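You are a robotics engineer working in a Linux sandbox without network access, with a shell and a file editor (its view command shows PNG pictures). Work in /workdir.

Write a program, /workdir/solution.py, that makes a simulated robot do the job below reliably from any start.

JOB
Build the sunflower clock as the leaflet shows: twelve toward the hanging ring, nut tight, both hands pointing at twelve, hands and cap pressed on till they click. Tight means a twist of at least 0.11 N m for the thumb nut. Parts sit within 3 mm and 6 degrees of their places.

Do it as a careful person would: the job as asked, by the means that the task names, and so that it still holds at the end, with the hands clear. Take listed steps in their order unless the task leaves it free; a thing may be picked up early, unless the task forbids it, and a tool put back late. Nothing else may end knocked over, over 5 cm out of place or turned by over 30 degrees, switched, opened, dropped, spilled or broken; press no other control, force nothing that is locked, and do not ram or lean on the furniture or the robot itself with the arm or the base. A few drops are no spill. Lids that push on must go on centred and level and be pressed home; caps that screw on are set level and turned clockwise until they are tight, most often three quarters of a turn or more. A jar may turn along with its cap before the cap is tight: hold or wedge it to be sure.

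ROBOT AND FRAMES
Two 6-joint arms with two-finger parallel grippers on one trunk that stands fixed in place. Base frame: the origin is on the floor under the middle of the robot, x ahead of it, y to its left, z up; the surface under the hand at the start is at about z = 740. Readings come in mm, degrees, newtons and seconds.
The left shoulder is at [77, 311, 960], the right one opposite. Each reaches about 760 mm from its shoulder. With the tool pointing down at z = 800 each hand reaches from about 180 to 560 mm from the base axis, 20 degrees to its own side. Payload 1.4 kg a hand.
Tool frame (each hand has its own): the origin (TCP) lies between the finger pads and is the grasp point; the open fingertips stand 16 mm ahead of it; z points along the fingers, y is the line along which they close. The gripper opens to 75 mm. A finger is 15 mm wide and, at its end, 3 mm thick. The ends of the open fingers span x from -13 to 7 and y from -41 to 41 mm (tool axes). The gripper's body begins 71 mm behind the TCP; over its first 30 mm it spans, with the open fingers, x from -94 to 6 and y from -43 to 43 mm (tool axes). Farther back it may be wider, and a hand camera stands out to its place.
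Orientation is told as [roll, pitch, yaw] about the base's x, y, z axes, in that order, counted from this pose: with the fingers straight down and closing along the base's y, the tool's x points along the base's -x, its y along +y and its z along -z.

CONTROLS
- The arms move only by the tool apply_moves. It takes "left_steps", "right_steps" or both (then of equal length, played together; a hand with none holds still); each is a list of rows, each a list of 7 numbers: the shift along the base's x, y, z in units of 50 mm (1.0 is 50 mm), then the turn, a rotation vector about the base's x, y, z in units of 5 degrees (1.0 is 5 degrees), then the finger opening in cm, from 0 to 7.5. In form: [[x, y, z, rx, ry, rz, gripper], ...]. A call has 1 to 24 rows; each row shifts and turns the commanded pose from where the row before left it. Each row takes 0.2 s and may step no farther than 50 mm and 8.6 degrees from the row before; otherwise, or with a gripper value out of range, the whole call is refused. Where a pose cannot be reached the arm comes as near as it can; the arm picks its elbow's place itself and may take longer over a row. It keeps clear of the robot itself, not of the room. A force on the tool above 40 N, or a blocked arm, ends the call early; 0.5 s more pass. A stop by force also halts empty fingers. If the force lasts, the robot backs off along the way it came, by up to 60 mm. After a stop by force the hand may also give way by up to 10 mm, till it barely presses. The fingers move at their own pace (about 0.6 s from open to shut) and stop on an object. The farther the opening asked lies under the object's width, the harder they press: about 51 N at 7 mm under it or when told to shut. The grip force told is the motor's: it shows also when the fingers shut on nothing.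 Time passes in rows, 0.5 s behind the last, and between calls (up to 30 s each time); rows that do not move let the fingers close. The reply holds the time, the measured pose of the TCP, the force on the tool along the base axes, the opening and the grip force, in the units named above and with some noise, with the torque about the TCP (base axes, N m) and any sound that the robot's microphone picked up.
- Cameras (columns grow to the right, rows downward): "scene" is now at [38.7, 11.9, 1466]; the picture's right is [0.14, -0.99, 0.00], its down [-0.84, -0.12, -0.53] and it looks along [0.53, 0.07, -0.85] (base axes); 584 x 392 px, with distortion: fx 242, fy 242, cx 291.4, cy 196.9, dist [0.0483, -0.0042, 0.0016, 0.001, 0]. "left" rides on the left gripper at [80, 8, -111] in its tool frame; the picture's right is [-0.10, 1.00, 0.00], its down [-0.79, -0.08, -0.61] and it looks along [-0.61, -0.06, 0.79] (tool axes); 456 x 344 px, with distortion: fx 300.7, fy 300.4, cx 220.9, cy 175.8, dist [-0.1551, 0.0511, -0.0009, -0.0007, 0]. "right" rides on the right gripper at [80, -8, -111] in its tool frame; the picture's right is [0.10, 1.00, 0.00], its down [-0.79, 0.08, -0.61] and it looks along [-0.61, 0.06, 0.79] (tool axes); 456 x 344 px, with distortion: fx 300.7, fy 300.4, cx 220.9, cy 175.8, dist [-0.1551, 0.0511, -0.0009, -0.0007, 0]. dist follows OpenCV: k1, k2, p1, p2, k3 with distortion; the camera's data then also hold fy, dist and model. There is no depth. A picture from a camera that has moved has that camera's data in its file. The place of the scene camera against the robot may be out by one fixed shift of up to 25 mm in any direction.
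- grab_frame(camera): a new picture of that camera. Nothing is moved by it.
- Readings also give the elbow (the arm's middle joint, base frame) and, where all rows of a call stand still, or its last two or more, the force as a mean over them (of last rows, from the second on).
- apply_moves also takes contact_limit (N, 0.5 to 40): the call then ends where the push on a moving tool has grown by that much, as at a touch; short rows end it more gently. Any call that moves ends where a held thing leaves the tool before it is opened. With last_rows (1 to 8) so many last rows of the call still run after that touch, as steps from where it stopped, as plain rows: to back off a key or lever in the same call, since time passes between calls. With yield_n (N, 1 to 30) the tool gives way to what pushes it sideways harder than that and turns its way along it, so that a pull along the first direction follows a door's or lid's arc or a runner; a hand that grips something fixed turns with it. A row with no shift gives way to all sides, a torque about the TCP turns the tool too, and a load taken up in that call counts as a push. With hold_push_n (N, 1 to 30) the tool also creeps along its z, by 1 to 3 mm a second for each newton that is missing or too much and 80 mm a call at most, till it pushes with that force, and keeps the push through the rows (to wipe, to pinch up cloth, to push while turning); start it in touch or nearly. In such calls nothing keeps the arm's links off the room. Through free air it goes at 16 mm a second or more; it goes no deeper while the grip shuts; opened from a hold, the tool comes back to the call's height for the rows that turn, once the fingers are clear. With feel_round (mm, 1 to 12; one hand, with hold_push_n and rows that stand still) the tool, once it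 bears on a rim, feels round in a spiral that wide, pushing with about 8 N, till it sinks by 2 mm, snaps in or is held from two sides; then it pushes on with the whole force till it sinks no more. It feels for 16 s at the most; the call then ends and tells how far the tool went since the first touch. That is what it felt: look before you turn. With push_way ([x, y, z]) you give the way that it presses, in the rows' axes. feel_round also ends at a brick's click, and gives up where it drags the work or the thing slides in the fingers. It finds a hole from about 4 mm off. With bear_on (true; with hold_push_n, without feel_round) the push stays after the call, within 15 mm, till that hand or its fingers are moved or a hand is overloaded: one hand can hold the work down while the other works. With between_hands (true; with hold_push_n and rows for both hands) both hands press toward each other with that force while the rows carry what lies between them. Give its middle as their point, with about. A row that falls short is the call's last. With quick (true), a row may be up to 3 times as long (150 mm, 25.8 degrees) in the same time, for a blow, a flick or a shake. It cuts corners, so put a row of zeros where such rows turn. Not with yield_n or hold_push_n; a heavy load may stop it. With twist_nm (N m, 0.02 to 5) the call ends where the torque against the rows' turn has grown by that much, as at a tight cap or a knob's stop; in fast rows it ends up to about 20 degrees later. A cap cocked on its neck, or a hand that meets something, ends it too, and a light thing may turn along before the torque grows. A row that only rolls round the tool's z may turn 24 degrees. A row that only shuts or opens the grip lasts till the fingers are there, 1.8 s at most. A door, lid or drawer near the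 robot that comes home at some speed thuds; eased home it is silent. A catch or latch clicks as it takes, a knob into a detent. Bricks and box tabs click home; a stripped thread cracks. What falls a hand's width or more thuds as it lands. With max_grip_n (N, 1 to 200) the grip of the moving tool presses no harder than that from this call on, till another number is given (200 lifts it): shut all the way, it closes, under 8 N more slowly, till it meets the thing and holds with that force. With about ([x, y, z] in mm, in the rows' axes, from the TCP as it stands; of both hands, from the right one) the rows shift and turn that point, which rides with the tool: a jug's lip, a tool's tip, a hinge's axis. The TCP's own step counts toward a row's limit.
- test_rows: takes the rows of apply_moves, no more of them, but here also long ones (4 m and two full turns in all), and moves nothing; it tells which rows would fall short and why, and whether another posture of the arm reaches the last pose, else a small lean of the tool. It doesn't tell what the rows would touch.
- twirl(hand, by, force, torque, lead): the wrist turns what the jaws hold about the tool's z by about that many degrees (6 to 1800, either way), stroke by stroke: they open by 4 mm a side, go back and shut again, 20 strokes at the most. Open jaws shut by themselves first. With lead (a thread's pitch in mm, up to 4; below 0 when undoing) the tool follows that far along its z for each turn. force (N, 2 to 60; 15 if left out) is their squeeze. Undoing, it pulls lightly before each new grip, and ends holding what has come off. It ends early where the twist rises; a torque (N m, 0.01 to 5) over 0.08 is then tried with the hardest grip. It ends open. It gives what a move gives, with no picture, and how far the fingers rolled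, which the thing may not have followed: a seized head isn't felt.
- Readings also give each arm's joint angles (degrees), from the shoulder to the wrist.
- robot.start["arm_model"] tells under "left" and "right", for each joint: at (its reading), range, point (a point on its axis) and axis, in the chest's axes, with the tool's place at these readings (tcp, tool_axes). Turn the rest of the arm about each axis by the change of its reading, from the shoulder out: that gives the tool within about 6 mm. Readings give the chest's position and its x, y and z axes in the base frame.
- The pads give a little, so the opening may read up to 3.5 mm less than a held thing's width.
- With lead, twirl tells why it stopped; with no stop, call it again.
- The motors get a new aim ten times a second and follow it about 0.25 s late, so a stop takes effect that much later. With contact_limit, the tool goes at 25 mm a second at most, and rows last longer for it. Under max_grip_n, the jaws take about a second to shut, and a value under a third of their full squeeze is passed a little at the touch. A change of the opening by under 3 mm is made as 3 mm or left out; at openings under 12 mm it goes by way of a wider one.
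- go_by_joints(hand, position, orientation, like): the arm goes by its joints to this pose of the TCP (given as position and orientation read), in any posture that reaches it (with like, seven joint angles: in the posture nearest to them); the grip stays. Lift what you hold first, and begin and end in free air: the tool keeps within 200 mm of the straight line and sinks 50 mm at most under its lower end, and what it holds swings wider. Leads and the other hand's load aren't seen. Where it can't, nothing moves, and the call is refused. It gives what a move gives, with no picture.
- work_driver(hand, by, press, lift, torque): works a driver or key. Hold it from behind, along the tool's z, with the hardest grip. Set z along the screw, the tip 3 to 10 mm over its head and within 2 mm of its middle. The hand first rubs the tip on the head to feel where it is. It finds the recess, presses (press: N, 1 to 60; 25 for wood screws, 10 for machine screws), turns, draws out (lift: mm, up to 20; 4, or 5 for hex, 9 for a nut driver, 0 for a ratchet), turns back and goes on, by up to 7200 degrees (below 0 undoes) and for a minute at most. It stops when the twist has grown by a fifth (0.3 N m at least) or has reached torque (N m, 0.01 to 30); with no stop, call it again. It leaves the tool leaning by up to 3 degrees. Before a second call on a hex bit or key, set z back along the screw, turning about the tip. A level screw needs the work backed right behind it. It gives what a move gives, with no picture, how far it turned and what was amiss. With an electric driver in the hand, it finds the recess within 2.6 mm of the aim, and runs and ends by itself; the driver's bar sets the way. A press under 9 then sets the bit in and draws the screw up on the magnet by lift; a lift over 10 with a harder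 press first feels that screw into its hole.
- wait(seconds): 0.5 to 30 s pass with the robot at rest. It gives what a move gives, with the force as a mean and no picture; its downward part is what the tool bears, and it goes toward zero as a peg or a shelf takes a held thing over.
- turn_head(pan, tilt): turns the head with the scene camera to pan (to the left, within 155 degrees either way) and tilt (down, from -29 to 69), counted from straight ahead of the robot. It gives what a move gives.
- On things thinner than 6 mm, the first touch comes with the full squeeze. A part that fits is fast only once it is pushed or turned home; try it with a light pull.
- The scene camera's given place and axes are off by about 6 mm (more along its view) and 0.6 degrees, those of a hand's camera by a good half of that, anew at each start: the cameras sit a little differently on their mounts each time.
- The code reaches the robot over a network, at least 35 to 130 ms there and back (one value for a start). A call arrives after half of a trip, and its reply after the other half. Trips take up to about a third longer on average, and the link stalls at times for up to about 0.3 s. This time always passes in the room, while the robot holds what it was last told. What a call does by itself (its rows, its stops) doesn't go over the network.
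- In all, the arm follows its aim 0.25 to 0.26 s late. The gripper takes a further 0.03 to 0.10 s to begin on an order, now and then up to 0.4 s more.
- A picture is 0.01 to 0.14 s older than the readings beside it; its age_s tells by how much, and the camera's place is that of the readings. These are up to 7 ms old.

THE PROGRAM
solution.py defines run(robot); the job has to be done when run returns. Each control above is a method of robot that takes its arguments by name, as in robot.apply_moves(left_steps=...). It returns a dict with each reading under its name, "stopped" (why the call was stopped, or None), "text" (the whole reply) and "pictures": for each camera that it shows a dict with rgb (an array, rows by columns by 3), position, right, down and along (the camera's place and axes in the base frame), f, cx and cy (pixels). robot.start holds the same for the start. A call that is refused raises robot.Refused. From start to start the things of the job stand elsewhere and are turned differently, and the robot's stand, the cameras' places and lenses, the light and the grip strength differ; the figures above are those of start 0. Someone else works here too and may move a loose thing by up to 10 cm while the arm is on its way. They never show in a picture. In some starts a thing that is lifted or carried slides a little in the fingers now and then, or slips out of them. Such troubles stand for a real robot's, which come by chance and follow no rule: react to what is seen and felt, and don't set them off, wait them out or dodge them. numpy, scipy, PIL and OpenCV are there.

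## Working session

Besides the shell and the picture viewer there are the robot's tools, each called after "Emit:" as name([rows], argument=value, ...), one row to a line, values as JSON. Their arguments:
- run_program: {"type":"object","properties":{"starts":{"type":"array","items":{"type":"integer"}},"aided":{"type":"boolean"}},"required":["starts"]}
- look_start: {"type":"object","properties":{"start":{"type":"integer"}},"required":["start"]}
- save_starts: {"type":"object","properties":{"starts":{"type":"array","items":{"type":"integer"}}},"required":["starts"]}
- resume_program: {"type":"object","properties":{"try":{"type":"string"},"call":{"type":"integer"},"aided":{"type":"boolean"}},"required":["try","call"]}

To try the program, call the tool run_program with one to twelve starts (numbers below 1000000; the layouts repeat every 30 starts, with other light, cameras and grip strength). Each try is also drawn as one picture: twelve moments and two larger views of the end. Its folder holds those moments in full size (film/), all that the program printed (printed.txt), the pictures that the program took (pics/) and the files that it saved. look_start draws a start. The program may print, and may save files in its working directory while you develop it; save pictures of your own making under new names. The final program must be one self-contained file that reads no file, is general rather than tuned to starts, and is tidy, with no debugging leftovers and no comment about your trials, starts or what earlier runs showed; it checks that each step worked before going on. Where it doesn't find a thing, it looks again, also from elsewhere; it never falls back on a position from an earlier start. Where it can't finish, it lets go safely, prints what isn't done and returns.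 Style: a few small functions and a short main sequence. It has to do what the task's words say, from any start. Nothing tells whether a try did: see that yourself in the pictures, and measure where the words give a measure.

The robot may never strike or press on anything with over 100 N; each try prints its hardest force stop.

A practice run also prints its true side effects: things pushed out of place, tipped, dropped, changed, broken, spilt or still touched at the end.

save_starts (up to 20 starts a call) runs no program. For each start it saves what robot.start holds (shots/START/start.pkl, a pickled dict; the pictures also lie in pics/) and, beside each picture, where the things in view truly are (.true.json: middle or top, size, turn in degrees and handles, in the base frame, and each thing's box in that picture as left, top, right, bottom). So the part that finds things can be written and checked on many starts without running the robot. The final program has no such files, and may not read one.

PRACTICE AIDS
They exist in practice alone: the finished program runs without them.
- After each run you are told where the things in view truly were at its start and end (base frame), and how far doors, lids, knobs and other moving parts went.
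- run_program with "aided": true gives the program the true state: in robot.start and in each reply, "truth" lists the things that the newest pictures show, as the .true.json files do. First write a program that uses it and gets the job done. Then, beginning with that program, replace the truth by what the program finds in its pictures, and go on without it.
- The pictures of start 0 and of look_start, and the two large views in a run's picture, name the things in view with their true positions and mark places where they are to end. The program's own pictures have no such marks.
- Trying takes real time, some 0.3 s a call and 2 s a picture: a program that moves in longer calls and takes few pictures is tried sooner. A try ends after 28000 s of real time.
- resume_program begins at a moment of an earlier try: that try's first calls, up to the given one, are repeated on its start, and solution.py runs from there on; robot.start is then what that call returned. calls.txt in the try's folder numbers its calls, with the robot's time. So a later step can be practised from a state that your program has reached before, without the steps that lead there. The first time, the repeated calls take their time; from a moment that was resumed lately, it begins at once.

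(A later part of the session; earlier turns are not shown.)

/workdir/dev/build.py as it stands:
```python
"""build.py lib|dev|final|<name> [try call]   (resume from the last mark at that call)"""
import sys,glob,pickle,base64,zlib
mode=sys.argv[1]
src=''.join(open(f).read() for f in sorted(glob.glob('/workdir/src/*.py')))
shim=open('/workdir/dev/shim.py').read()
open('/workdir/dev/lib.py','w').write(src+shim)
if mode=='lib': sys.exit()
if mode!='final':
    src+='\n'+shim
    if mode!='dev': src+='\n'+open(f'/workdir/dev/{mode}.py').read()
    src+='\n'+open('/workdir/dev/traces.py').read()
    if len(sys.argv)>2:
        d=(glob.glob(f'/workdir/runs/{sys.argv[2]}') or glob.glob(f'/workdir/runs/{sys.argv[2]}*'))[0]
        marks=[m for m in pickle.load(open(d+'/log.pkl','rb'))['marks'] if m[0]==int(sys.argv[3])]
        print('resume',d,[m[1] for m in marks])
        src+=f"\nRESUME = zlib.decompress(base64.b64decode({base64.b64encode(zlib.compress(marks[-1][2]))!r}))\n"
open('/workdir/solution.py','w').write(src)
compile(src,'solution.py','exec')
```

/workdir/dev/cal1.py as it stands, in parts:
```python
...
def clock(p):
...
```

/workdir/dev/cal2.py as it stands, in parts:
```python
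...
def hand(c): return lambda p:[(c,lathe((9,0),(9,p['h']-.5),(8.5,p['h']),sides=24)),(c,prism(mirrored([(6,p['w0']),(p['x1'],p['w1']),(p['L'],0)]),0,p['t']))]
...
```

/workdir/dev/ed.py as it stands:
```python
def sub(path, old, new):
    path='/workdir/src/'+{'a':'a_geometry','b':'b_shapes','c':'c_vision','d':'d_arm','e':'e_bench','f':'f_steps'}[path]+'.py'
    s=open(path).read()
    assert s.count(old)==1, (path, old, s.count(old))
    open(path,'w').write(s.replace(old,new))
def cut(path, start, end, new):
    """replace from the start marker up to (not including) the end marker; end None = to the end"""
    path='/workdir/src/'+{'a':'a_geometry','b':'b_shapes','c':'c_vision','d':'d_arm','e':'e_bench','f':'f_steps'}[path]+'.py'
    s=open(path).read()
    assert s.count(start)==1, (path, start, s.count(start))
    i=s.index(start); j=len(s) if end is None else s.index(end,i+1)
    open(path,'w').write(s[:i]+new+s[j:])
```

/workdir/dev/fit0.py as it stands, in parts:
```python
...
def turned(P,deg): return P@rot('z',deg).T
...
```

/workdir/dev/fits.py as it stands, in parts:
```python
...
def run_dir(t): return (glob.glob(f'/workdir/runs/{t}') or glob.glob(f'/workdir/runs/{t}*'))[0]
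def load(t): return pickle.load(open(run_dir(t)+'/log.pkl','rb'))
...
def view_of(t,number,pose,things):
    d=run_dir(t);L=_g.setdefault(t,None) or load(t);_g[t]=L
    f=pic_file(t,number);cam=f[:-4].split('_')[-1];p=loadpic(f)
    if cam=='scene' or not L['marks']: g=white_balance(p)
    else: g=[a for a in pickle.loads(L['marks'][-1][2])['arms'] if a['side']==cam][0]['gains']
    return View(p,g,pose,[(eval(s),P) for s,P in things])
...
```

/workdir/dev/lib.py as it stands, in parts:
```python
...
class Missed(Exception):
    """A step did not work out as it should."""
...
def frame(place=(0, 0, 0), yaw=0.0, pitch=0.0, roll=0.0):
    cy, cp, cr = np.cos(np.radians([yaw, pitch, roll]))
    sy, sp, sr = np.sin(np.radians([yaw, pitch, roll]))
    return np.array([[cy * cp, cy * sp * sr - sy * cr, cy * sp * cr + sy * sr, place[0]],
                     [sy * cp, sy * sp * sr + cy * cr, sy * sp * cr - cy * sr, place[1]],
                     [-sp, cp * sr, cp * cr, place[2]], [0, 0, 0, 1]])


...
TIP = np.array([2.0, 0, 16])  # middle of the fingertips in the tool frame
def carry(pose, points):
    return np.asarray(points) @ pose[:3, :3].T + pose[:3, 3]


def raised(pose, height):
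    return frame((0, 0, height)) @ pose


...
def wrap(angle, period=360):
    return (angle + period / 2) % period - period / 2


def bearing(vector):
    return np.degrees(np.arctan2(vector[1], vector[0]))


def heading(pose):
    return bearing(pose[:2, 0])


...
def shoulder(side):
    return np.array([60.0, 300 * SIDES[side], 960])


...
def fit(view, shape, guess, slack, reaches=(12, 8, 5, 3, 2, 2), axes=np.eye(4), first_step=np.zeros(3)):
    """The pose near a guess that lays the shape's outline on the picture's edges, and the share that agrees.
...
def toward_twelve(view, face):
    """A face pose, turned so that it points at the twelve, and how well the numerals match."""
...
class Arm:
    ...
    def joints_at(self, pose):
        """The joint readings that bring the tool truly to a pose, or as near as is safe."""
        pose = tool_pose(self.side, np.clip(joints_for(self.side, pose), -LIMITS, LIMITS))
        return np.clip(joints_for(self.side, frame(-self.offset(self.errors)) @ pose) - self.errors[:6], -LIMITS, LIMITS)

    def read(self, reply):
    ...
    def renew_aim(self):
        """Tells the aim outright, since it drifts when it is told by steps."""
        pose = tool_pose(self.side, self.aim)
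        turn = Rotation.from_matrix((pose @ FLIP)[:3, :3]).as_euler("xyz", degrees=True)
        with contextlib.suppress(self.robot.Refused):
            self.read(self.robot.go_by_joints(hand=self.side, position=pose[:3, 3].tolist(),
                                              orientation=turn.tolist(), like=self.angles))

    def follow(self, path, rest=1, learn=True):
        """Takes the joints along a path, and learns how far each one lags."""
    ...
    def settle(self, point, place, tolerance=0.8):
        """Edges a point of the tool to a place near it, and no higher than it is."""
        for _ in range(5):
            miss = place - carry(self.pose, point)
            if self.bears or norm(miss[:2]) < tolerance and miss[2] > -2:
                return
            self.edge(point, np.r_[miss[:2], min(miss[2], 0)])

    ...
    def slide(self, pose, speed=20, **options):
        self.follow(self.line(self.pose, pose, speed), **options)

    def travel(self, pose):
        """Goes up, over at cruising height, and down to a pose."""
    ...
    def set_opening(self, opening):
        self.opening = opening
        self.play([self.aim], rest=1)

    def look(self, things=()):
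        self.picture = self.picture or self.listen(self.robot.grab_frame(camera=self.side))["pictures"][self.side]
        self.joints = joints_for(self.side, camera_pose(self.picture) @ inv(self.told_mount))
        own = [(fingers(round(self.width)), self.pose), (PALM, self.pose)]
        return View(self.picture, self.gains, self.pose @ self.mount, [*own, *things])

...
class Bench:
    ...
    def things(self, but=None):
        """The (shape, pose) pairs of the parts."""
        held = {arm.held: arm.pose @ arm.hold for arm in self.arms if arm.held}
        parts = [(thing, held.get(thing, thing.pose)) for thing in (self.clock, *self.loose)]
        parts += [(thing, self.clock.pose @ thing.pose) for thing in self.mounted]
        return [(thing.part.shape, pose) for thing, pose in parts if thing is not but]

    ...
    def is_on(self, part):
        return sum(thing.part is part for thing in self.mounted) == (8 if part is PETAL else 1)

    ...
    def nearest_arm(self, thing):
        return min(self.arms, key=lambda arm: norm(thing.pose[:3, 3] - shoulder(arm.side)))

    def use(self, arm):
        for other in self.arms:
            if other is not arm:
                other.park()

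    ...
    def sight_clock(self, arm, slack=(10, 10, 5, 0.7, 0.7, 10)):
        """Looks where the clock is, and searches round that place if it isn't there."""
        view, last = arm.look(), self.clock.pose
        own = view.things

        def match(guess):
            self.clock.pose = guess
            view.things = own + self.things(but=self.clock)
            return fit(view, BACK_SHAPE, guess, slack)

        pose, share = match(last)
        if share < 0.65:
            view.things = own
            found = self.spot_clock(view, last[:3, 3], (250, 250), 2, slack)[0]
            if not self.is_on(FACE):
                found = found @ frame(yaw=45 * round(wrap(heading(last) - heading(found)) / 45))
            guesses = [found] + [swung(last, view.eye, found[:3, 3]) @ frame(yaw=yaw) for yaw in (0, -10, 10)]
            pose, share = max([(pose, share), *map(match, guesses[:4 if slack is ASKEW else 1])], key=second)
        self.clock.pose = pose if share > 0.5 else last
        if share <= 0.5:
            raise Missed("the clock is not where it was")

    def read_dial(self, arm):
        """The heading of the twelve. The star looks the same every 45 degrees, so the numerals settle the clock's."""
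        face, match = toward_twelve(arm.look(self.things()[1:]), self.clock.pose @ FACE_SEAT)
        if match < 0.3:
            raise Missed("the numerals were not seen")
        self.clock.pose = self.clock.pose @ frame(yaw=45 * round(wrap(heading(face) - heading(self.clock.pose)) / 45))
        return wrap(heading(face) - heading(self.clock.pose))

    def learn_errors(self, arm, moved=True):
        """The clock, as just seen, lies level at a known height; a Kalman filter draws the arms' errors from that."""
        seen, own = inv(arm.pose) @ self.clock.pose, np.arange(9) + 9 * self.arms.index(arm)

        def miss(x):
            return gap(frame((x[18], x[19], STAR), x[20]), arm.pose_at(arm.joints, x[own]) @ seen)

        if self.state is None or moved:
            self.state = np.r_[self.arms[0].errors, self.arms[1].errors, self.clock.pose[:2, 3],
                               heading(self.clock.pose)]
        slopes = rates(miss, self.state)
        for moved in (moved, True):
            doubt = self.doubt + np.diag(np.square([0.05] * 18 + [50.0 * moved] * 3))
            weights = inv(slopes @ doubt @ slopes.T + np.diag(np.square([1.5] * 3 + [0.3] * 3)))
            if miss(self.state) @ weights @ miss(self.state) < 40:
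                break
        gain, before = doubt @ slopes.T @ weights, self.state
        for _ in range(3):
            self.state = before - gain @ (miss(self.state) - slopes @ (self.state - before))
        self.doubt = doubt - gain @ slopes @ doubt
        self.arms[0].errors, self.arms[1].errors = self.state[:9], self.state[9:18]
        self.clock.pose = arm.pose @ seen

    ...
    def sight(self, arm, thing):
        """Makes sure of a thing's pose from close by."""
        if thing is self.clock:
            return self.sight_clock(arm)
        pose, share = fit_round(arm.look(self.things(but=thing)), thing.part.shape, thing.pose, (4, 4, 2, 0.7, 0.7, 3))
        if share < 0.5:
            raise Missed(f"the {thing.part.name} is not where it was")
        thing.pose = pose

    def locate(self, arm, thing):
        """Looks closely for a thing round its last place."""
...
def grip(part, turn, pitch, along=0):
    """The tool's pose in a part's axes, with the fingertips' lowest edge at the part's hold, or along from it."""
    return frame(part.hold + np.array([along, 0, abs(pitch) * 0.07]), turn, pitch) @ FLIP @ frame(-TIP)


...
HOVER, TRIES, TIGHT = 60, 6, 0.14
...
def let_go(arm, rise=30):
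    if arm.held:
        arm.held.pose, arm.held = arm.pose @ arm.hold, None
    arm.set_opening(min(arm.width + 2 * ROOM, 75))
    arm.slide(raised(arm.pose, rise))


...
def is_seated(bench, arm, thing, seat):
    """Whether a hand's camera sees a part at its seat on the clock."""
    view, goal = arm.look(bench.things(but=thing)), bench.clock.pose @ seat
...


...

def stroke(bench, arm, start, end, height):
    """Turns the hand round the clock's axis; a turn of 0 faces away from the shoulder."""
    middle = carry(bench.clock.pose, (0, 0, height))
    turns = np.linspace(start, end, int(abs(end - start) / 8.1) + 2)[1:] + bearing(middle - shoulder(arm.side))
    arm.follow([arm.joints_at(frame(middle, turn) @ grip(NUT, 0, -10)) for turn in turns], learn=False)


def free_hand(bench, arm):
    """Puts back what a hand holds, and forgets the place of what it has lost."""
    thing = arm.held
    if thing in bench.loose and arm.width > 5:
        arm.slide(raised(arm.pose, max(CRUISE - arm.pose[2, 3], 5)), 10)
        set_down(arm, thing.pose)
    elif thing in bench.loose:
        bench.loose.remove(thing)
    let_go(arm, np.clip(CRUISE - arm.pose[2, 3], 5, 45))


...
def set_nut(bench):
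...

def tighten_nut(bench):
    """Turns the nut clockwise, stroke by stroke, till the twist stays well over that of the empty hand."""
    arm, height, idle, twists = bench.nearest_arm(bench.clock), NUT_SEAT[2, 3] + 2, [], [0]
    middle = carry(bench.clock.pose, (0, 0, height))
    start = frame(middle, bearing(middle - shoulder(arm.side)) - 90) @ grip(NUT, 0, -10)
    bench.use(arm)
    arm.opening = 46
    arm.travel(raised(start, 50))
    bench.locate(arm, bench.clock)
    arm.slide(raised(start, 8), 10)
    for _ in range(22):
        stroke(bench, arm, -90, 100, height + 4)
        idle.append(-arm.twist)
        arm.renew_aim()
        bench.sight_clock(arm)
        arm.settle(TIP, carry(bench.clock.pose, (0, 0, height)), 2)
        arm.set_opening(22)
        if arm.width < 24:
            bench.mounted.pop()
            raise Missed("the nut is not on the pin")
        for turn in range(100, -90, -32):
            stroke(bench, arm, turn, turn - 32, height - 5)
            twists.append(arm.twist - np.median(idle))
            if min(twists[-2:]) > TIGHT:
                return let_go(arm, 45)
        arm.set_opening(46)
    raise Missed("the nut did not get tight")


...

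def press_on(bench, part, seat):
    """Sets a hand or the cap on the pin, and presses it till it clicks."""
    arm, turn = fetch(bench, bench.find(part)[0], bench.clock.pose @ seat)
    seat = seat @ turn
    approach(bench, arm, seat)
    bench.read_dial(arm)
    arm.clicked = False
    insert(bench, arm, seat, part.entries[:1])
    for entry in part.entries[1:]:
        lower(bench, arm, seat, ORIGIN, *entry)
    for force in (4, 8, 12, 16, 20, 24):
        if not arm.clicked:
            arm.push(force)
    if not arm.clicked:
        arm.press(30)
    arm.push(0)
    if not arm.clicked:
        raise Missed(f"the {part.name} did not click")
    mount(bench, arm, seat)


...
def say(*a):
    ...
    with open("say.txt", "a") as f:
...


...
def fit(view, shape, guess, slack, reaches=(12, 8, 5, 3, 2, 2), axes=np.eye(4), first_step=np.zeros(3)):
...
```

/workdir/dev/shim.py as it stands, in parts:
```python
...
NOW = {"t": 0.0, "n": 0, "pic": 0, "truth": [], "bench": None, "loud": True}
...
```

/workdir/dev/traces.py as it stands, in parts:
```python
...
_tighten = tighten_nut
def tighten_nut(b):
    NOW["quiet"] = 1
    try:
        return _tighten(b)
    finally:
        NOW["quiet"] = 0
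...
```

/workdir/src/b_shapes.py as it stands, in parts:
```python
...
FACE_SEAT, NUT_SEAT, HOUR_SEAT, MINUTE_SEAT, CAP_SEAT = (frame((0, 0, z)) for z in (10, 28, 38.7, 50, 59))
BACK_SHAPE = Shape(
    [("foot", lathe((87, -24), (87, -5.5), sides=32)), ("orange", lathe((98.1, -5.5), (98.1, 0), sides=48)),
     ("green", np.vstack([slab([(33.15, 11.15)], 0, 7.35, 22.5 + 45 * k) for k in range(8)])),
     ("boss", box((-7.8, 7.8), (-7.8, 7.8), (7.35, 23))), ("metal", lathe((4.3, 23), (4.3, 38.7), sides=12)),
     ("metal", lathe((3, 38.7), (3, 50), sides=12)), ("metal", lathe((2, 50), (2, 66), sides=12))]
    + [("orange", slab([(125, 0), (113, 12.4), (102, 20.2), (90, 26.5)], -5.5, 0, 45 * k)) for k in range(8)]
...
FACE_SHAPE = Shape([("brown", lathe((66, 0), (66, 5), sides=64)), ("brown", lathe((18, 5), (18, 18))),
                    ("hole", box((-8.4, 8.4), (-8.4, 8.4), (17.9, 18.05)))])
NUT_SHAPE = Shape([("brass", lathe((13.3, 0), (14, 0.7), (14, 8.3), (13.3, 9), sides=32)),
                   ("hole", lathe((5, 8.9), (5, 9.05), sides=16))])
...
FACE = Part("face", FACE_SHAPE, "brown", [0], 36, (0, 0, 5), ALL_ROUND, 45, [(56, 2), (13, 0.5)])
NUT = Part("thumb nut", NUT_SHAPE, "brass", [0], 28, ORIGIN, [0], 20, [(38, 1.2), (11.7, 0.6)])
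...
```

```bash
cd /workdir && cat dev/shim.py | head -150; cat dev/fits.py; cat dev/holdz.py
```

```text
# ---------------------------------------------------------------- development shim
import pickle, time, os, traceback, base64, zlib
np.set_printoptions(precision=1, suppress=True, linewidth=200)
LOG, FITS, MARKS = [], [], []
NOW = {"t": 0.0, "n": 0, "pic": 0, "truth": [], "bench": None, "loud": True}
ALL_PARTS = {p.name: p for p in (BACK, PETAL, FACE, NUT, HOUR, MINUTE, CAP)}
ALL_PARTS.update(side=CAP_ON_SIDE, top=CAP_ON_TOP)
part_key = lambda p: next(k for k, v in ALL_PARTS.items() if v is p)
RESUME = None
TRUE_NAMES = {"petal": "wooden petal", "face": "seed face", "cap": "end cap"}


def shape_name(shape):
    for k, v in globals().items():
        if v is shape:
            return k
    for w in range(-3, 80):
        if fingers(w) is shape:
            return f"fingers({w})"


class Spy:
    def __init__(self, robot):
        self.real, self.start, self.Refused = robot, robot.start, robot.Refused

    def __getattr__(self, name):
        if name.startswith("__") or name == "real":

        def call(**kw):
            r = getattr(self.real, name)(**kw)
            NOW["n"] += 1
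            NOW["t"] = r.get("t", NOW["t"])
            NOW["reply"] = r
            if r.get("pictures"):
                NOW["pic"] = NOW["n"]
                NOW["truth"] = r.get("truth", [])
            b = NOW["bench"]
            LOG.append((NOW["n"], name, kw, {k: v for k, v in r.items() if k != "pictures"},
                        b and [(a.aim.copy(), a.errors.copy()) for a in b.arms]))
            extra = [l for l in r["text"].split("\n") if l and not l.startswith(("left_", "right_", "chest", "head", "t:")) and "joints allow" not in l and "stops so far" not in l]
            if extra and name != "grab_frame":
                say("   >>", name, " | ".join(extra)[:300])
            return r
        return call


def say(*a):
    line = " ".join(str(x) for x in [f"[{NOW['n']} {NOW['t']:.0f}s]", *[round(float(x), 2) if isinstance(x, (float, np.floating)) else x for x in a]])
    with open("say.txt", "a") as f:
        f.write(line + "\n")


def pp(P):
    return np.r_[P[:3, 3], heading(P)]


def true_near(thing, pose):
    t = [t for t in NOW["truth"] if t["name"] == TRUE_NAMES.get(thing.part.name, thing.part.name)]
    if not t:
        return ""
    t = min(t, key=lambda t: norm(np.array(t["centre"]) - pose[:3, 3]))
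    return f"true {t['centre']} {t['yaw']} tilt {t['tilt']}"


def true_gap(thing, b, seat):
    """true offset of the part's middle from where the seat would put it, in the seat's axes"""
    c = [t for t in NOW["truth"] if t["name"] == "clock back"]
    t = [t for t in NOW["truth"] if t["name"] == TRUE_NAMES.get(thing.part.name, thing.part.name)]
    if not c or not t:
        return ""
    goal = frame((*c[0]["centre"][:2], STAR), c[0]["yaw"] + 90) @ frame((-12, 0, 0)) @ seat
    t = min(t, key=lambda t: norm(np.array(t["centre"]) - goal[:3, 3]))
    mid = (thing.part.shape.points.max(0) + thing.part.shape.points.min(0)) / 2
    return f"TRUE {carry(inv(goal), t['centre']) - mid} yaw {wrap(t['yaw'] + (0 if thing.part is PETAL else 90) - heading(goal)):.0f} tilt {t['tilt']}"


def state(b):
    things = [b.clock, *b.loose, *b.mounted]
    idx = lambda t: ([i for i, u in enumerate(things) if u is t] + [None])[0]
    return pickle.dumps(dict(
        bench={k: v for k, v in vars(b).items() if k not in ("robot", "arms", "clock", "loose", "mounted", "gone")},
        things=[{**vars(t), "part": part_key(t.part)} for t in things], nloose=len(b.loose),
        arms=[{**{k: v for k, v in vars(a).items() if k not in ("robot", "picture")}, "held": idx(a.held)} for a in b.arms], n=NOW["n"], t=NOW["t"]))


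def restore(blob, robot):
    d = pickle.loads(blob)
    b = Bench.__new__(Bench)
    vars(b).update(d["bench"], robot=robot, gone=[])
    things = []
    for t in d["things"]:
        th = Thing(ALL_PARTS[t["part"]], t["pose"])
        vars(th).update({k: v for k, v in t.items() if k != "part"})
        things.append(th)
    b.clock, b.loose, b.mounted = things[0], things[1:1 + d["nloose"]], things[1 + d["nloose"]:]
    for t in b.mounted:
        t.pose = next((s for s in SLOTS if np.allclose(s, t.pose)), t.pose)
    b.arms = []
    for a in d["arms"]:
        arm = Arm.__new__(Arm)
        vars(arm).update(a, robot=robot, picture=None, held=None if a["held"] is None else things[a["held"]])
        b.arms.append(arm)
    NOW["n"], NOW["t"], NOW["bench"] = d["n"], d["t"], b
    return b


def dump():
    pickle.dump(dict(log=LOG, fits=FITS, marks=MARKS), open("log.pkl", "wb"))


def brief(x):
    if isinstance(x, Thing):
        return f"{part_key(x.part)}{pp(x.pose)}"
    if isinstance(x, Arm):
        return x.side[0].upper()
    if isinstance(x, Part):
        return x.name
    if isinstance(x, Plan):
        return f"{x.kind} {x.arm.side[0].upper()} tool{pp(x.tool @ FLIP)} lean {tilt(x.tool @ FLIP):.0f} to{pp(x.target)}"
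    if isinstance(x, np.ndarray):
        return str(pp(x) if x.shape == (4, 4) else x)
    if isinstance(x, (tuple, list)):
        return "(" + " ".join(brief(y) for y in x) + ")"
    if isinstance(x, (float, np.floating)):
        return f"{x:.2f}"
    if isinstance(x, Bench) or callable(x):
        return ""
    return str(x)


def trace(owner, name, after=None, before=True, mark=True):
    ns = globals() if owner is None else None
    f = ns.get(name) if ns else getattr(owner, name, None)
    if f is None:
        return

    @functools.wraps(f)
    def g(*a, **k):
        if mark and NOW["bench"] and NOW["bench"].clock.pose is not None:
            MARKS.append((NOW["n"], name, state(NOW["bench"])))
        if before:
            say(name, *[brief(x) for x in a])
        pre = NOW["bench"] and dict(clock=NOW["bench"].clock.pose, holds=[x.hold for x in NOW["bench"].arms])
        try:
            r = f(*a, **k)
        except Missed as e:
            if not getattr(e, "told", 0):
"""fits.py try [n ...|a-b] [shape=NAME] [s=2] [cols=3] [crop=0] : overlay of the last fit(s) in each picture"""
import sys,glob;sys.path.insert(0,'/workdir/dev')
from util import *
import lib
from lib import *
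def run_dir(t): return (glob.glob(f'/workdir/runs/{t}') or glob.glob(f'/workdir/runs/{t}*'))[0]
def load(t): return pickle.load(open(run_dir(t)+'/log.pkl','rb'))
_g={}
def pic_file(t,number):
    d=run_dir(t);L=_g.setdefault(t,None) or load(t);_g[t]=L
    ns=[l[0] for l in L['log'] if l[1]=='grab_frame']
    fs=sorted(glob.glob(f'{d}/pics/*.png'),key=lambda f:int(f.split('/')[-1].split('_')[0]))[-len(ns):]
    return fs[ns.index(number)]
def view_of(t,number,pose,things):
    d=run_dir(t);L=_g.setdefault(t,None) or load(t);_g[t]=L
    f=pic_file(t,number);cam=f[:-4].split('_')[-1];p=loadpic(f)
    if cam=='scene' or not L['marks']: g=white_balance(p)
    else: g=[a for a in pickle.loads(L['marks'][-1][2])['arms'] if a['side']==cam][0]['gains']
    return View(p,g,pose,[(eval(s),P) for s,P in things])
if __name__=='__main__':
    t=sys.argv[1];opt=dict(s='2',cols='3',crop='0',shape='',all='');ns=[]
    for a in sys.argv[2:]:
        if '=' in a: k,v=a.split('=');opt[k]=v
        elif '-' in a: ns+=range(int(a.split('-')[0]),int(a.split('-')[1])+1)
        else: ns.append(int(a))
    F=[f for f in load(t)['fits'] if (not ns or f['n'] in ns) and opt['shape'] in f['shape']]
    if not opt['all']:
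        best={}
        for f in F:
            k=f['n'],f['shape']
            if k not in best or f['share']>best[k]['share'] or 'chosen' in f: best[k]=f
        F=list(best.values())
    ims=[]
    for f in F:
        v=view_of(t,*f['views'][0]);im=draw(v,eval(f['shape']),f['pose'],float(opt['s']),crop=int(opt['crop']))
        if v.rgb.shape[0]==344: im=im[::-1,::-1].copy()
        cv2.putText(im,f"{f['n']} {f['shape']} {f['share']:.2f}",(4,16),0,.55,(255,0,255),2);ims.append(im)
    sheet(ims,int(opt['cols']));print(len(ims))
import re,glob,sys,numpy as np
np.set_printoptions(precision=1,suppress=True,linewidth=200)
mid={'hour hand':4.5,'minute hand':4.5,'cap':6,'thumb nut':4.5,'petal':5,'face':9}
A=lambda s:np.array(s.replace(',',' ').split(),float)
rows={}
for pat in sys.argv[1:]:
 for f in sorted(glob.glob(f'../runs/{pat}*/say.txt')):
    L=open(f).read().split('\n'); part=None
    for i,l in enumerate(L):
        m=re.search(r'\] lift  ([a-z ]+)\[',l)
        if m: part=m[1]; d0=None
        if '  hold ' in l and part in mid:
            m=re.search(r'hold \[(.*?)\] d \[(.*?)\] share (\S+) at \[(.*?)\] tilt \S+ true \[(.*?)\]',l)
            if not m: continue
            if d0 is None: d0=A(m[2]); continue
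            c=re.search(r'clock \[(.*?)\] d .* true \[(.*?)\] (\S+)',L[i+1])
            if not c or 'approach' not in ''.join(L[i-2:i]): continue
            at,tr=A(m[4]),A(m[5]); ce,ct=A(c[1]),A(c[2]); yaw=np.radians(float(c[3])+90)
            dz=(at[2]+mid[part]-tr[2])-(ce[2]-773)
            rows.setdefault(part,[]).append((d0[2],A(m[2])[2],dz,f[8:19],l.split()[0]))
for p,r in rows.items():
    a=np.array([x[:3] for x in r]); print(p,len(a),'d0z mean/sd',a[:,0].mean().round(2),a[:,0].std().round(2),'rel z err',a[:,2].mean().round(2),a[:,2].std().round(2),'without the fit',(a[:,2]-a[:,0]-a[:,1]).mean().round(2),(a[:,2]-a[:,0]-a[:,1]).std().round(2))
    if p!='petal': print('   ',a[:,0],'\n   ',a[:,2])
```

```bash
cd /workdir/dev && python3 build.py lib && cat > nutz.py <<'E'
import sys,re
from fits import *
for t in sys.argv[1:]:
    d=run_dir(t);L=open(d+'/say.txt').read().split('\n')
    a=[int(l.split()[0][1:]) for l in L if '] tighten_nut' in l]; e=[int(l.split()[0][1:]) for l in L if '] press_on' in l]
    if not a or not e: continue
    F=[f for f in load(t)['fits'] if a[0]<=f['n']<=e[0] and f['shape']=='BACK_SHAPE']
    seen=set();out=[]
    for f in F:
        if f['n'] in seen: continue
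        seen.add(f['n'])
        v=view_of(t,*f['views'][0]); v.things=[x for x in v.things if x[0] is not NUT_SHAPE]+[(BACK_SHAPE,f['pose'])]
        r=[fit(v,NUT_SHAPE,raised(f['pose']@NUT_SEAT,h),(0.5,0.5,10,0.3,0.3,1),(6,4,3,2,2)) for h in (0,4,8)]
        p,s=max(r,key=second)
        out.append(f"{(inv(f['pose'])@p)[2,3]:.1f}/{s:.1f}")
    print(t,' '.join(out))
E
time python3 nutz.py 037_start44 036_start32 036_start34 036_start37 036_start42 036_start43 036_start46 036_start47 036_start49 036_start51 036_start53 036_start59
```

```text
037_start44 36.5/0.8 36.9/0.8 36.3/0.8
036_start32 36.8/0.7 37.1/0.6 36.4/0.7 35.5/0.7 34.7/0.7 33.9/0.8 33.2/0.8 32.5/0.6 31.4/0.6 30.6/0.7 29.9/0.6 29.2/0.6 28.3/0.7
036_start37 36.7/0.8 37.0/0.8 36.4/0.9 35.6/0.8 34.6/0.9 33.8/1.0 33.1/0.9 32.2/1.0 31.5/0.9 30.7/0.9 29.8/0.9 29.1/0.9 28.3/0.8
036_start46 36.9/0.8 34.2/0.2 36.4/0.5 36.3/0.2 33.3/0.1 26.8/0.1 34.2/0.1 25.8/0.2 27.6/0.2 31.9/0.1 33.9/0.1 25.5/0.2 28.5/0.5
real	0m6.347s
user	0m6.123s
sys	0m0.231s
```

```bash
cd /workdir/dev && grep -n "tighten_nut" ../runs/036_start46/say.txt; grep "stroke 100" ../runs/036_start46/say.txt | cut -c1-20 | head -14 | tr '\n' ' '; for t in 34 42 43 47 49 51 53 59; do echo; echo $t $(grep -c . ../runs/036_start$t/say.txt) $(tail -1 ../runs/036_start$t/say.txt | cut -c1-100); done
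```

```text
461:[608 717s] tighten_nut 
[614 731s]    stroke [627 751s]    stroke [640 773s]    stroke [653 794s]    stroke [666 815s]    stroke [679 836s]    stroke [693 858s]    stroke [706 880s]    stroke [719 901s]    stroke [733 923s]    stroke [746 944s]    stroke [760 966s]    stroke 
34 573 [739 995s] set_down R [ 247.7 -98.2 740.2 -120.2]

42 488 [681 1017s] free_hand R

43 563 [762 982s] free_hand R

47 834 [1288 1348s] free_hand R

49 1116 [1842 1899s] free_hand R

51 732 [1072 1255s] set_down R [253.6 -42.7 739.2 -90.4]

53 1486 [2459 2526s] set_down R [ 271.2 -120.4 739.6 -122.2]

59 896 [1380 1581s] set_down R [247.8 51.5 741.4 -90.5]
```

```bash
cd /workdir/dev && python3 fits.py 036_start46 612-770 shape=BACK s=2 cols=4 crop=200; for t in 32 34 37 42 43 44 46 47 49 51 53 59; do echo $t $(tail -3 ../runs/036_start$t/printed.txt | cut -c1-150 | tr '\n' '|'); done
```

```text
12
32 Missed: the cap did not click.|The clock is built.|calls 1120 sim 1372.7 real 2099 cpu 67|
34 Missed: the face did not go over the pin.|Not done: gave up after 6 tries. On the clock: ['petal', 'petal', 'petal', 'petal', 'petal', 'petal', 'petal', 'petal'].|calls 749 sim 1015.2 real 1176 cpu 52|
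37 Missed: the petal is not where it was.|The clock is built.|calls 1105 sim 1426.6 real 2046 cpu 62|
42 Missed: no grip on the petal was found.|Not done: gave up after 6 tries. On the clock: ['petal', 'petal', 'petal', 'petal', 'petal', 'petal', 'petal'].|calls 683 sim 1019.6 real 1157 cpu 76|
43 Missed: the petal is out of reach.|Not done: gave up after 6 tries. On the clock: ['petal', 'petal'].|calls 764 sim 984.3 real 1227 cpu 69|
44 Missed: the petal is not where it was.|Not done: gave up after 6 tries. On the clock: ['petal', 'petal', 'petal'].|calls 778 sim 1066.8 real 1250 cpu 77|
46 Not done: not seen in place: thumb nut. On the clock: ['petal', 'petal', 'petal', 'petal', 'petal', 'petal', 'petal', 'petal', 'face', 'thumb nut', 'h|calls 951 sim 1182.2 real 1773 cpu 60|
47 Missed: the petal is not where it was.|Not done: gave up after 6 tries. On the clock: ['petal', 'petal', 'petal'].|calls 1293 sim 1358.6 real 1904 cpu 106|
49 Missed: the petal is not where it was.|Not done: gave up after 6 tries. On the clock: ['petal', 'petal', 'petal', 'petal', 'petal'].|calls 1844 sim 1901.3 real 2818 cpu 205|
51 Missed: the petal did not go in.|Not done: gave up after 6 tries. On the clock: ['petal', 'petal'].|calls 1081 sim 1273.0 real 1873 cpu 122|
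53 Missed: the petal did not go in.|Not done: gave up after 6 tries. On the clock: ['petal', 'petal', 'petal', 'petal', 'petal'].|calls 2468 sim 2543.9 real 3825 cpu 187|
59 Missed: the petal did not go in.|Not done: gave up after 6 tries. On the clock: ['petal', 'petal', 'petal', 'petal', 'petal'].|calls 1389 sim 1599.4 real 2283 cpu 134|
```

View /tmp/a.png

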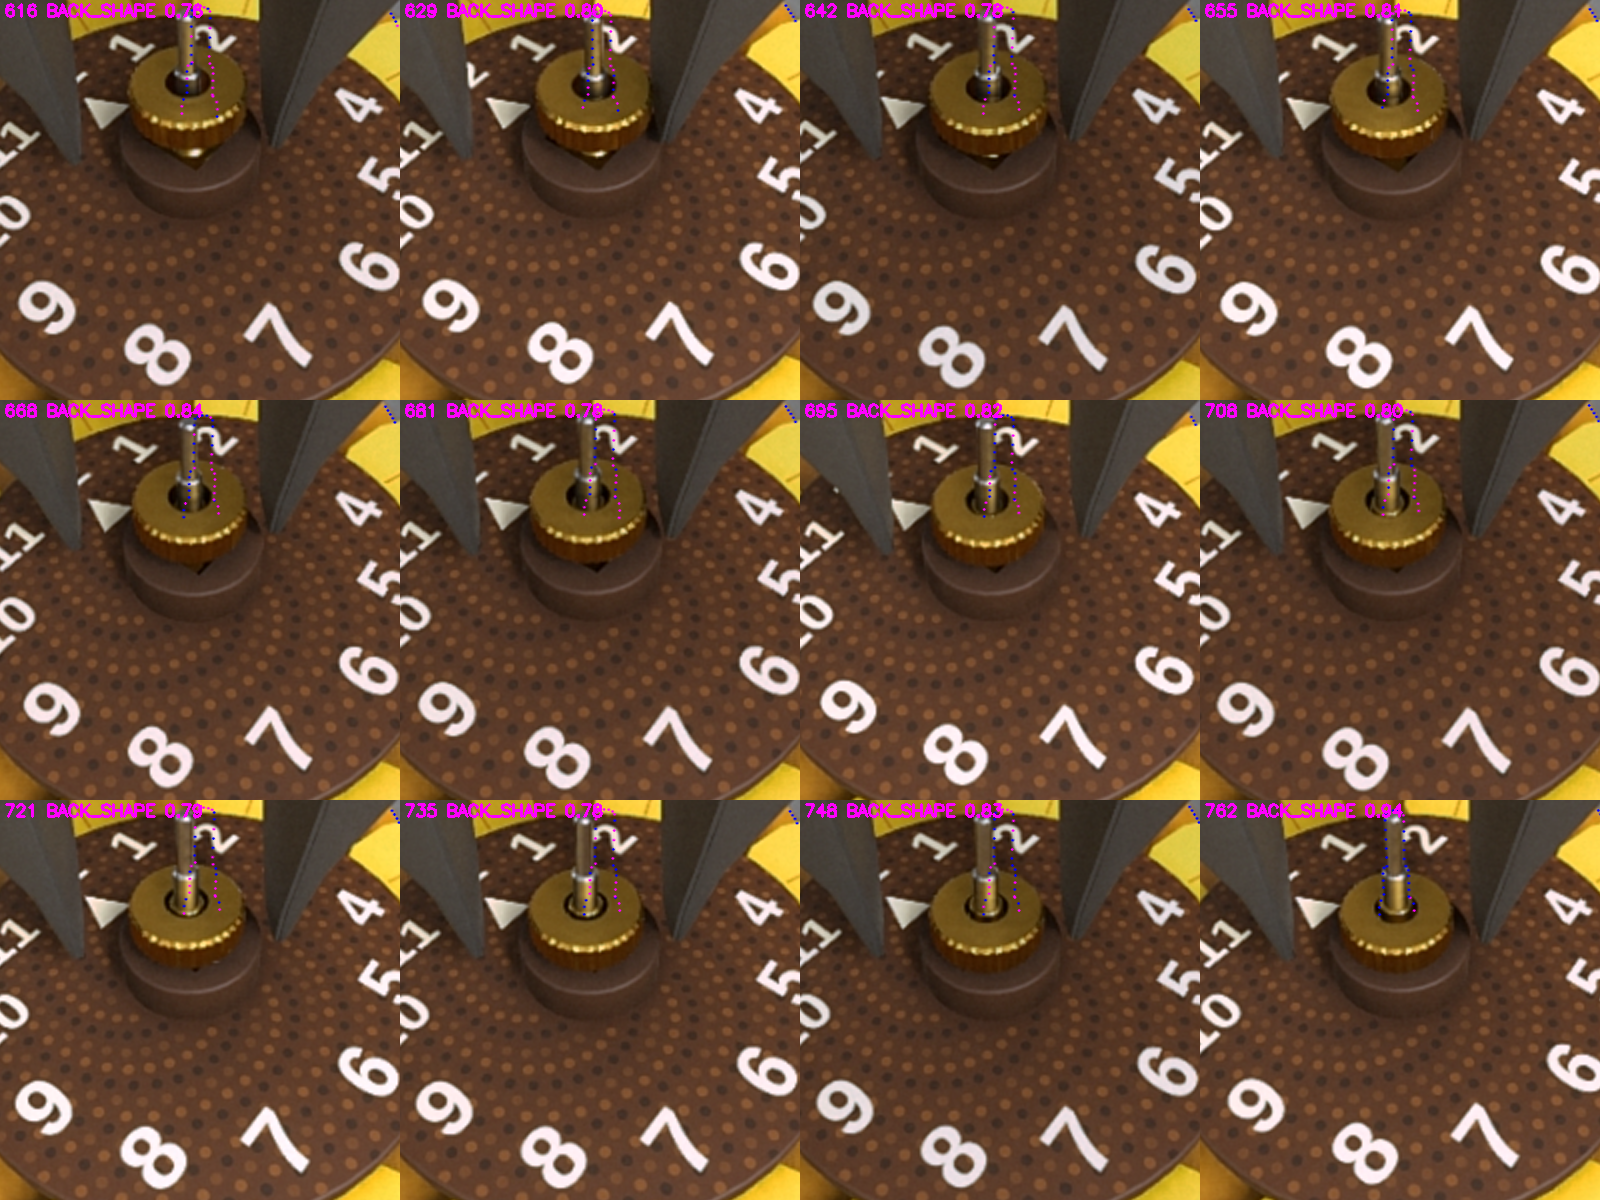

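```bash
cd /workdir/dev && cat > facefit.py <<'E'
import sys,re
from fits import *
np.set_printoptions(precision=1,suppress=True,linewidth=200)
for t in sys.argv[1:]:
    d=run_dir(t);L=open(d+'/say.txt').read().split('\n')
    a=[int(l.split()[0][1:]) for l in L if '] set_nut' in l]
    if not a: continue
    F=[f for f in load(t)['fits'] if a[0]<=f['n'] and f['shape']=='BACK_SHAPE']
    seen=set();out=[];ds=[]
    for f in F:
        if f['n'] in seen: continue
        seen.add(f['n'])
        v=view_of(t,*f['views'][0]); th=v.things
        v.things=[x for x in th if x[0] is not FACE_SHAPE]+[(BACK_SHAPE,f['pose'])]
        p,s=fit(v,FACE_SHAPE,f['pose']@FACE_SEAT,(10,10,5,0.7,0.7,1))
        g=p@inv(FACE_SEAT)
        v.things=th
        q,s2=fit(v,BACK_SHAPE,g,(3,3,3,0.7,0.7,10),(4,3,2,2))
        c=inv(v.pose)
        top=lambda P: carry(c@P,(0,0,55))
        d1,d2=top(g)-top(f['pose']),top(q)-top(f['pose'])
        ds.append([*d1,*d2,s,f['share'],s2])
        if norm(d2[:2])>1: out.append(f"   {f['n']} face {d1} {s:.2f} refit {d2} {f['share']:.2f}->{s2:.2f}")
    ds=np.array(ds)
    print(t,len(ds),'mean',ds.mean(0).round(2).tolist(),'sd',ds.std(0).round(2).tolist(),'min share',ds[:,6].min().round(2), len(out)); print('\n'.join(out[:8]))
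E
time python3 facefit.py 037_start44 036_start32 036_start37 036_start46 035_start3 035_start6 035_start19 035_start20
```

```text
037_start44 132 mean [0.11, 0.27, 0.56, 0.02, -0.01, 0.02, 0.94, 0.86, 0.86] sd [0.21, 0.16, 0.26, 0.14, 0.03, 0.02, 0.03, 0.04, 0.04] min share 0.85 1
   1097 face [0.8 0.3 0.6] 0.93 refit [ 1.3 -0.3 -0. ] 0.87->0.88
036_start32 94 mean [0.23, 0.14, 0.76, 0.02, -0.01, 0.02, 0.97, 0.93, 0.93] sd [0.35, 0.46, 0.32, 0.09, 0.02, 0.07, 0.03, 0.04, 0.04] min share 0.87 0

036_start37 79 mean [0.29, -0.15, 0.59, -0.01, -0.01, -0.0, 0.95, 0.9, 0.9] sd [0.56, 0.27, 0.34, 0.11, 0.05, 0.06, 0.04, 0.07, 0.07] min share 0.86 0

036_start46 74 mean [0.28, 0.28, 0.41, 0.49, -0.06, 0.03, 0.94, 0.89, 0.91] sd [1.2, 0.4, 0.38, 1.21, 0.15, 0.07, 0.05, 0.06, 0.05] min share 0.85 11
   616 face [2.7 0.1 0.7] 0.97 refit [ 2.8 -0.4  0.3] 0.76->0.86
   629 face [2.3 0.3 0.3] 0.97 refit [ 1.8 -0.2  0.1] 0.80->0.88
   642 face [3.9 0.  0.7] 0.98 refit [ 3.4 -0.4  0.2] 0.78->0.85
   655 face [ 2.3 -0.  -0. ] 0.98 refit [ 2.9 -0.3  0.1] 0.81->0.87
   668 face [ 2.4 -0.2  0.2] 0.98 refit [ 3.  -0.4  0.2] 0.84->0.85
   681 face [ 3.1 -0.2  0.4] 0.99 refit [ 3.  -0.4  0.2] 0.78->0.93
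   695 face [ 3.1 -0.1 -0. ] 0.99 refit [ 3.8 -0.5  0. ] 0.82->0.85
   708 face [ 2.8 -0.   0.3] 0.98 refit [ 3.6 -0.4  0.2] 0.80->0.88
035_start3 146 mean [0.45, -0.13, 0.37, 0.02, -0.03, 0.0, 0.98, 0.92, 0.92] sd [0.51, 0.28, 0.21, 0.06, 0.03, 0.01, 0.02, 0.08, 0.08] min share 0.91 0

035_start6 73 mean [-0.53, 0.39, 0.94, -0.55, 0.2, 0.1, 0.95, 0.88, 0.9] sd [1.09, 0.52, 0.39, 1.07, 0.41, 0.2, 0.04, 0.07, 0.06] min share 0.88 15
   593 face [-2.3  0.9  0.9] 0.89 refit [-2.6  0.8  0.1] 0.83->0.91
   595 face [-2.5  1.   0.9] 0.89 refit [-3.3  1.1  0.2] 0.81->0.91
   597 face [-2.6  1.1  0.9] 0.89 refit [-2.4  0.9  0.2] 0.80->0.95
   599 face [-2.5  1.   0.8] 0.88 refit [-2.7  1.   0.2] 0.82->0.96
   601 face [-2.4  1.1  0.8] 0.88 refit [-2.7  1.1  0.2] 0.79->0.94
   603 face [-2.5  1.1  0.9] 0.89 refit [-2.7  1.   0.3] 0.80->0.94
   605 face [-2.6  1.1  0.9] 0.90 refit [-2.9  1.1  0.2] 0.79->0.93
   607 face [-2.5  1.1  0.8] 0.89 refit [-3.   1.1  0.2] 0.80->0.91
035_start20 89 mean [-0.08, -0.37, 0.3, -0.04, -0.02, 0.0, 0.93, 0.9, 0.9] sd [0.52, 0.3, 0.26, 0.27, 0.06, 0.03, 0.03, 0.05, 0.05] min share 0.86 2
   677 face [-1.2 -0.1  0.6] 0.87 refit [-1.1 -0.1 -0. ] 0.83->0.84
   1000 face [-1.6 -0.4  0.1] 0.94 refit [-2.1  0.5  0.2] 0.77->0.91
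real	1m30.731s
user	2m54.488s
sys	0m1.697s
```

```bash
cd /workdir/dev && for t in 036_start32 036_start37 036_start46 035_start3 035_start6 035_start19 035_start20 035_start21; do echo $t $(grep "  dial" ../runs/$t/say.txt | awk '{print $4}') "|" $(grep "seated.*face" ../runs/$t/say.txt | sed 's/.*TRUE//' | tr '\n' ';') "|" $(grep "seated.*hand" ../runs/$t/say.txt | sed 's/.*TRUE//' | tr '\n' ';'); done; cat ed.py
```

```text
036_start32 -1.0 -0.5 -0.5 -0.5 -0.5 | [-0. -1.1 -0. ] yaw -1 tilt 0; [-0.6 -0.1 -0. ] yaw 0 tilt 0; | [-0.6 -0.9 0.8] yaw 0 tilt 0; [-0.9 0.1 0.5] yaw 0 tilt 0;
036_start37 0.5 0.0 0.5 | [-0.4 0.7 -0. ] yaw 1 tilt 0; [-0.2 -0.5 -0. ] yaw 0 tilt 0; | [-0.4 -0.4 0.8] yaw 0 tilt 0; [-0.2 -0.2 0.5] yaw 0 tilt 0;
036_start46 -1.5 0.0 -0.5 | [-0.6 0.1 -0. ] yaw -1 tilt 0; [-0.6 -0.1 -0. ] yaw 0 tilt 0; | [-0.3 0. 0.8] yaw 0 tilt 0; [ 0.1 -0.2 0.5] yaw -1 tilt 0;
035_start3 1.0 1.0 0.5 | |
035_start6 -0.5 -0.5 0.5 | |
035_start19 | |
035_start20 0.0 -1.5 0.0 | |
035_start21 -1.5 0.0 0.0 0.0 0.0 0.0 0.0 0.0 | |
def sub(path, old, new):
    path='/workdir/src/'+{'a':'a_geometry','b':'b_shapes','c':'c_vision','d':'d_arm','e':'e_bench','f':'f_steps'}[path]+'.py'
    s=open(path).read()
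    assert s.count(old)==1, (path, old, s.count(old))
    open(path,'w').write(s.replace(old,new))
def cut(path, start, end, new):
    """replace from the start marker up to (not including) the end marker; end None = to the end"""
    path='/workdir/src/'+{'a':'a_geometry','b':'b_shapes','c':'c_vision','d':'d_arm','e':'e_bench','f':'f_steps'}[path]+'.py'
    s=open(path).read()
    assert s.count(start)==1, (path, start, s.count(start))
    i=s.index(start); j=len(s) if end is None else s.index(end,i+1)
    open(path,'w').write(s[:i]+new+s[j:])
```

```bash
cd /workdir/dev && python3 - <<'E'
from ed import *
cut('e','        def match(guess):','        pose, share = match(last)','''        def match(guess, *reaches):
            self.clock.pose = guess
            view.things = own + self.things(but=self.clock)
            return fit(view, BACK_SHAPE, guess, slack, *reaches)

''')
sub('e','''        self.clock.pose = pose if share > 0.5 else last
''','''        if self.is_on(FACE):  # little of the back shows, so the face's rim has to lead the way to the pin
            view.things = own + [thing for thing in self.things() if thing[0] is not FACE_SHAPE]
            face = fit(view, FACE_SHAPE, pose @ FACE_SEAT, (*slack[:5], 0.1))[0]
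            pose, share = match(face @ inv(FACE_SEAT), (4, 3, 2, 2))
        self.clock.pose = pose if share > 0.5 else last
''')
cut('e','    def read_dial(self, arm):','    def learn_errors','''    def read_dial(self, arm):
        """The star looks the same every 45 degrees, so the numerals have to settle how the clock is turned."""
        face, match = toward_twelve(arm.look(self.things()[1:]), self.clock.pose @ FACE_SEAT)
        if match < 0.3:
            raise Missed("the numerals were not seen")
        self.clock.pose = self.clock.pose @ frame(yaw=45 * round(wrap(heading(face) - heading(self.clock.pose)) / 45))

''')
sub('e','''            self.sight_clock(arm)
            return self.learn_errors(arm)
''','''            self.sight_clock(arm)
            if self.is_on(FACE):
                self.read_dial(arm)
            return self.learn_errors(arm)
''')
sub('f','''    bench.read_dial(arm)
''','')
cut('f','def tighten_nut(bench):','def press_on','''def grip_nut(bench, arm):
    """Shuts the fingers on the nut, and again higher up if they have caught the face's collar under it."""
    for height in (2, 4, 5, 6):
        arm.settle(TIP, carry(bench.clock.pose @ NUT_SEAT, (0, 0, height)), 2)
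        arm.set_opening(22)
        if 24 < arm.width < 31:
            return
        let_go(arm, 8)
    bench.mounted.pop()
    raise Missed("the nut is not on the pin")


def tighten_nut(bench, arm):
    """Turns the nut clockwise, stroke by stroke, till the twist stays well over that of the empty hand."""
    idle, twists, middle = [], [0], (bench.clock.pose @ NUT_SEAT)[:3, 3]
    start = frame(middle, bearing(middle - shoulder(arm.side)) - 90) @ grip(NUT, 0, -10)
    bench.use(arm)
    arm.opening = 46
    arm.travel(raised(start, 52))
    bench.locate(arm, bench.clock)
    arm.slide(raised(start, 10), 10)
    for _ in range(22):
        stroke(bench, arm, -90, 100, 6)
        idle.append(-arm.twist)
        arm.renew_aim()
        bench.sight_clock(arm)
        grip_nut(bench, arm)
        for turn in range(100, -90, -32):
            stroke(bench, arm, turn, turn - 32, -3)
            twists.append(arm.twist - np.median(idle))
            if min(twists[-2:]) > TIGHT:
                return let_go(arm, 45)
        arm.set_opening(46)
    raise Missed("the nut did not get tight")


def screw_on_nut(bench):
    if not bench.is_on(NUT):
        set_nut(bench)
    arm = bench.nearest_arm(bench.clock)
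    tighten_nut(bench, arm)
    bench.locate(arm, bench.clock)
    if not is_seated(bench, arm, bench.mounted[-1], NUT_SEAT):
        raise Missed("the nut is not down on the face")


''')
cut('f','def stroke(','def free_hand','''def stroke(bench, arm, start, end, height):
    """Turns the hand round the clock's axis at a height over the nut's seat; at 0 it faces away from the shoulder."""
    middle = carry(bench.clock.pose @ NUT_SEAT, (0, 0, height))
    turns = np.linspace(start, end, int(abs(end - start) / 8.1) + 2)[1:] + bearing(middle - shoulder(arm.side))
    arm.follow([arm.joints_at(frame(middle, turn) @ grip(NUT, 0, -10)) for turn in turns], learn=False)


''')
s=open('traces.py').read()
s=s.replace('''def tighten_nut(b):
    NOW["quiet"] = 1
    try:
        return _tighten(b)''','''def tighten_nut(b, arm):
    NOW["quiet"] = 1
    try:
        return _tighten(b, arm)''')
open('traces.py','w').write(s)
E
sed -n 150,200p shim.py
```

```text
            if not getattr(e, "told", 0):
                say("  MISSED in", name, e)
                e.told = 1
            raise
        if after:
            after(r, pre, *a, **k)
        return r
    if ns:
        ns[name] = g
    else:
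        setattr(owner, name, g)


_fit = fit


def fit(view, shape, guess, slack, reaches=(12, 8, 5, 3, 2, 2), axes=np.eye(4), first_step=np.zeros(3)):
    pose, share = _fit(view, shape, guess, slack, reaches, axes, first_step)
    views = [view]
    FITS.append(dict(n=NOW["pic"], views=[(getattr(v, "number", None), v.pose.copy(), [(shape_name(s), p.copy()) for s, p in v.things]) for v in views],
                     shape=shape_name(shape), guess=guess.copy(), slack=slack, reaches=reaches, axes=axes, pose=pose, share=share))
    NOW["share"] = share
    return pose, share


_fit_round = fit_round


def fit_round(*a, **k):
    r = _fit_round(*a, **k)
    NOW["share"] = r[1]
    FITS.append({**next(f for f in FITS[::-1] if f["pose"] is r[0]), "chosen": 1})
    return r


_view = View.__init__


def _view_init(self, *a, **k):
    _view(self, *a, **k)
    self.number = NOW["pic"]


View.__init__ = _view_init
_bench = Bench.__init__


def _bench_init(self, robot):
    _bench(self, robot)
    NOW["bench"] = self
```

```bash
cd /workdir/dev && python3 - <<'E'
from ed import *
sub('e','''to the pin
            view.things''','''to the pin
            self.clock.pose = pose
            view.things''')
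E
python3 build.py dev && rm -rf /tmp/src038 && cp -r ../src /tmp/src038
```

```text
(no output)
```

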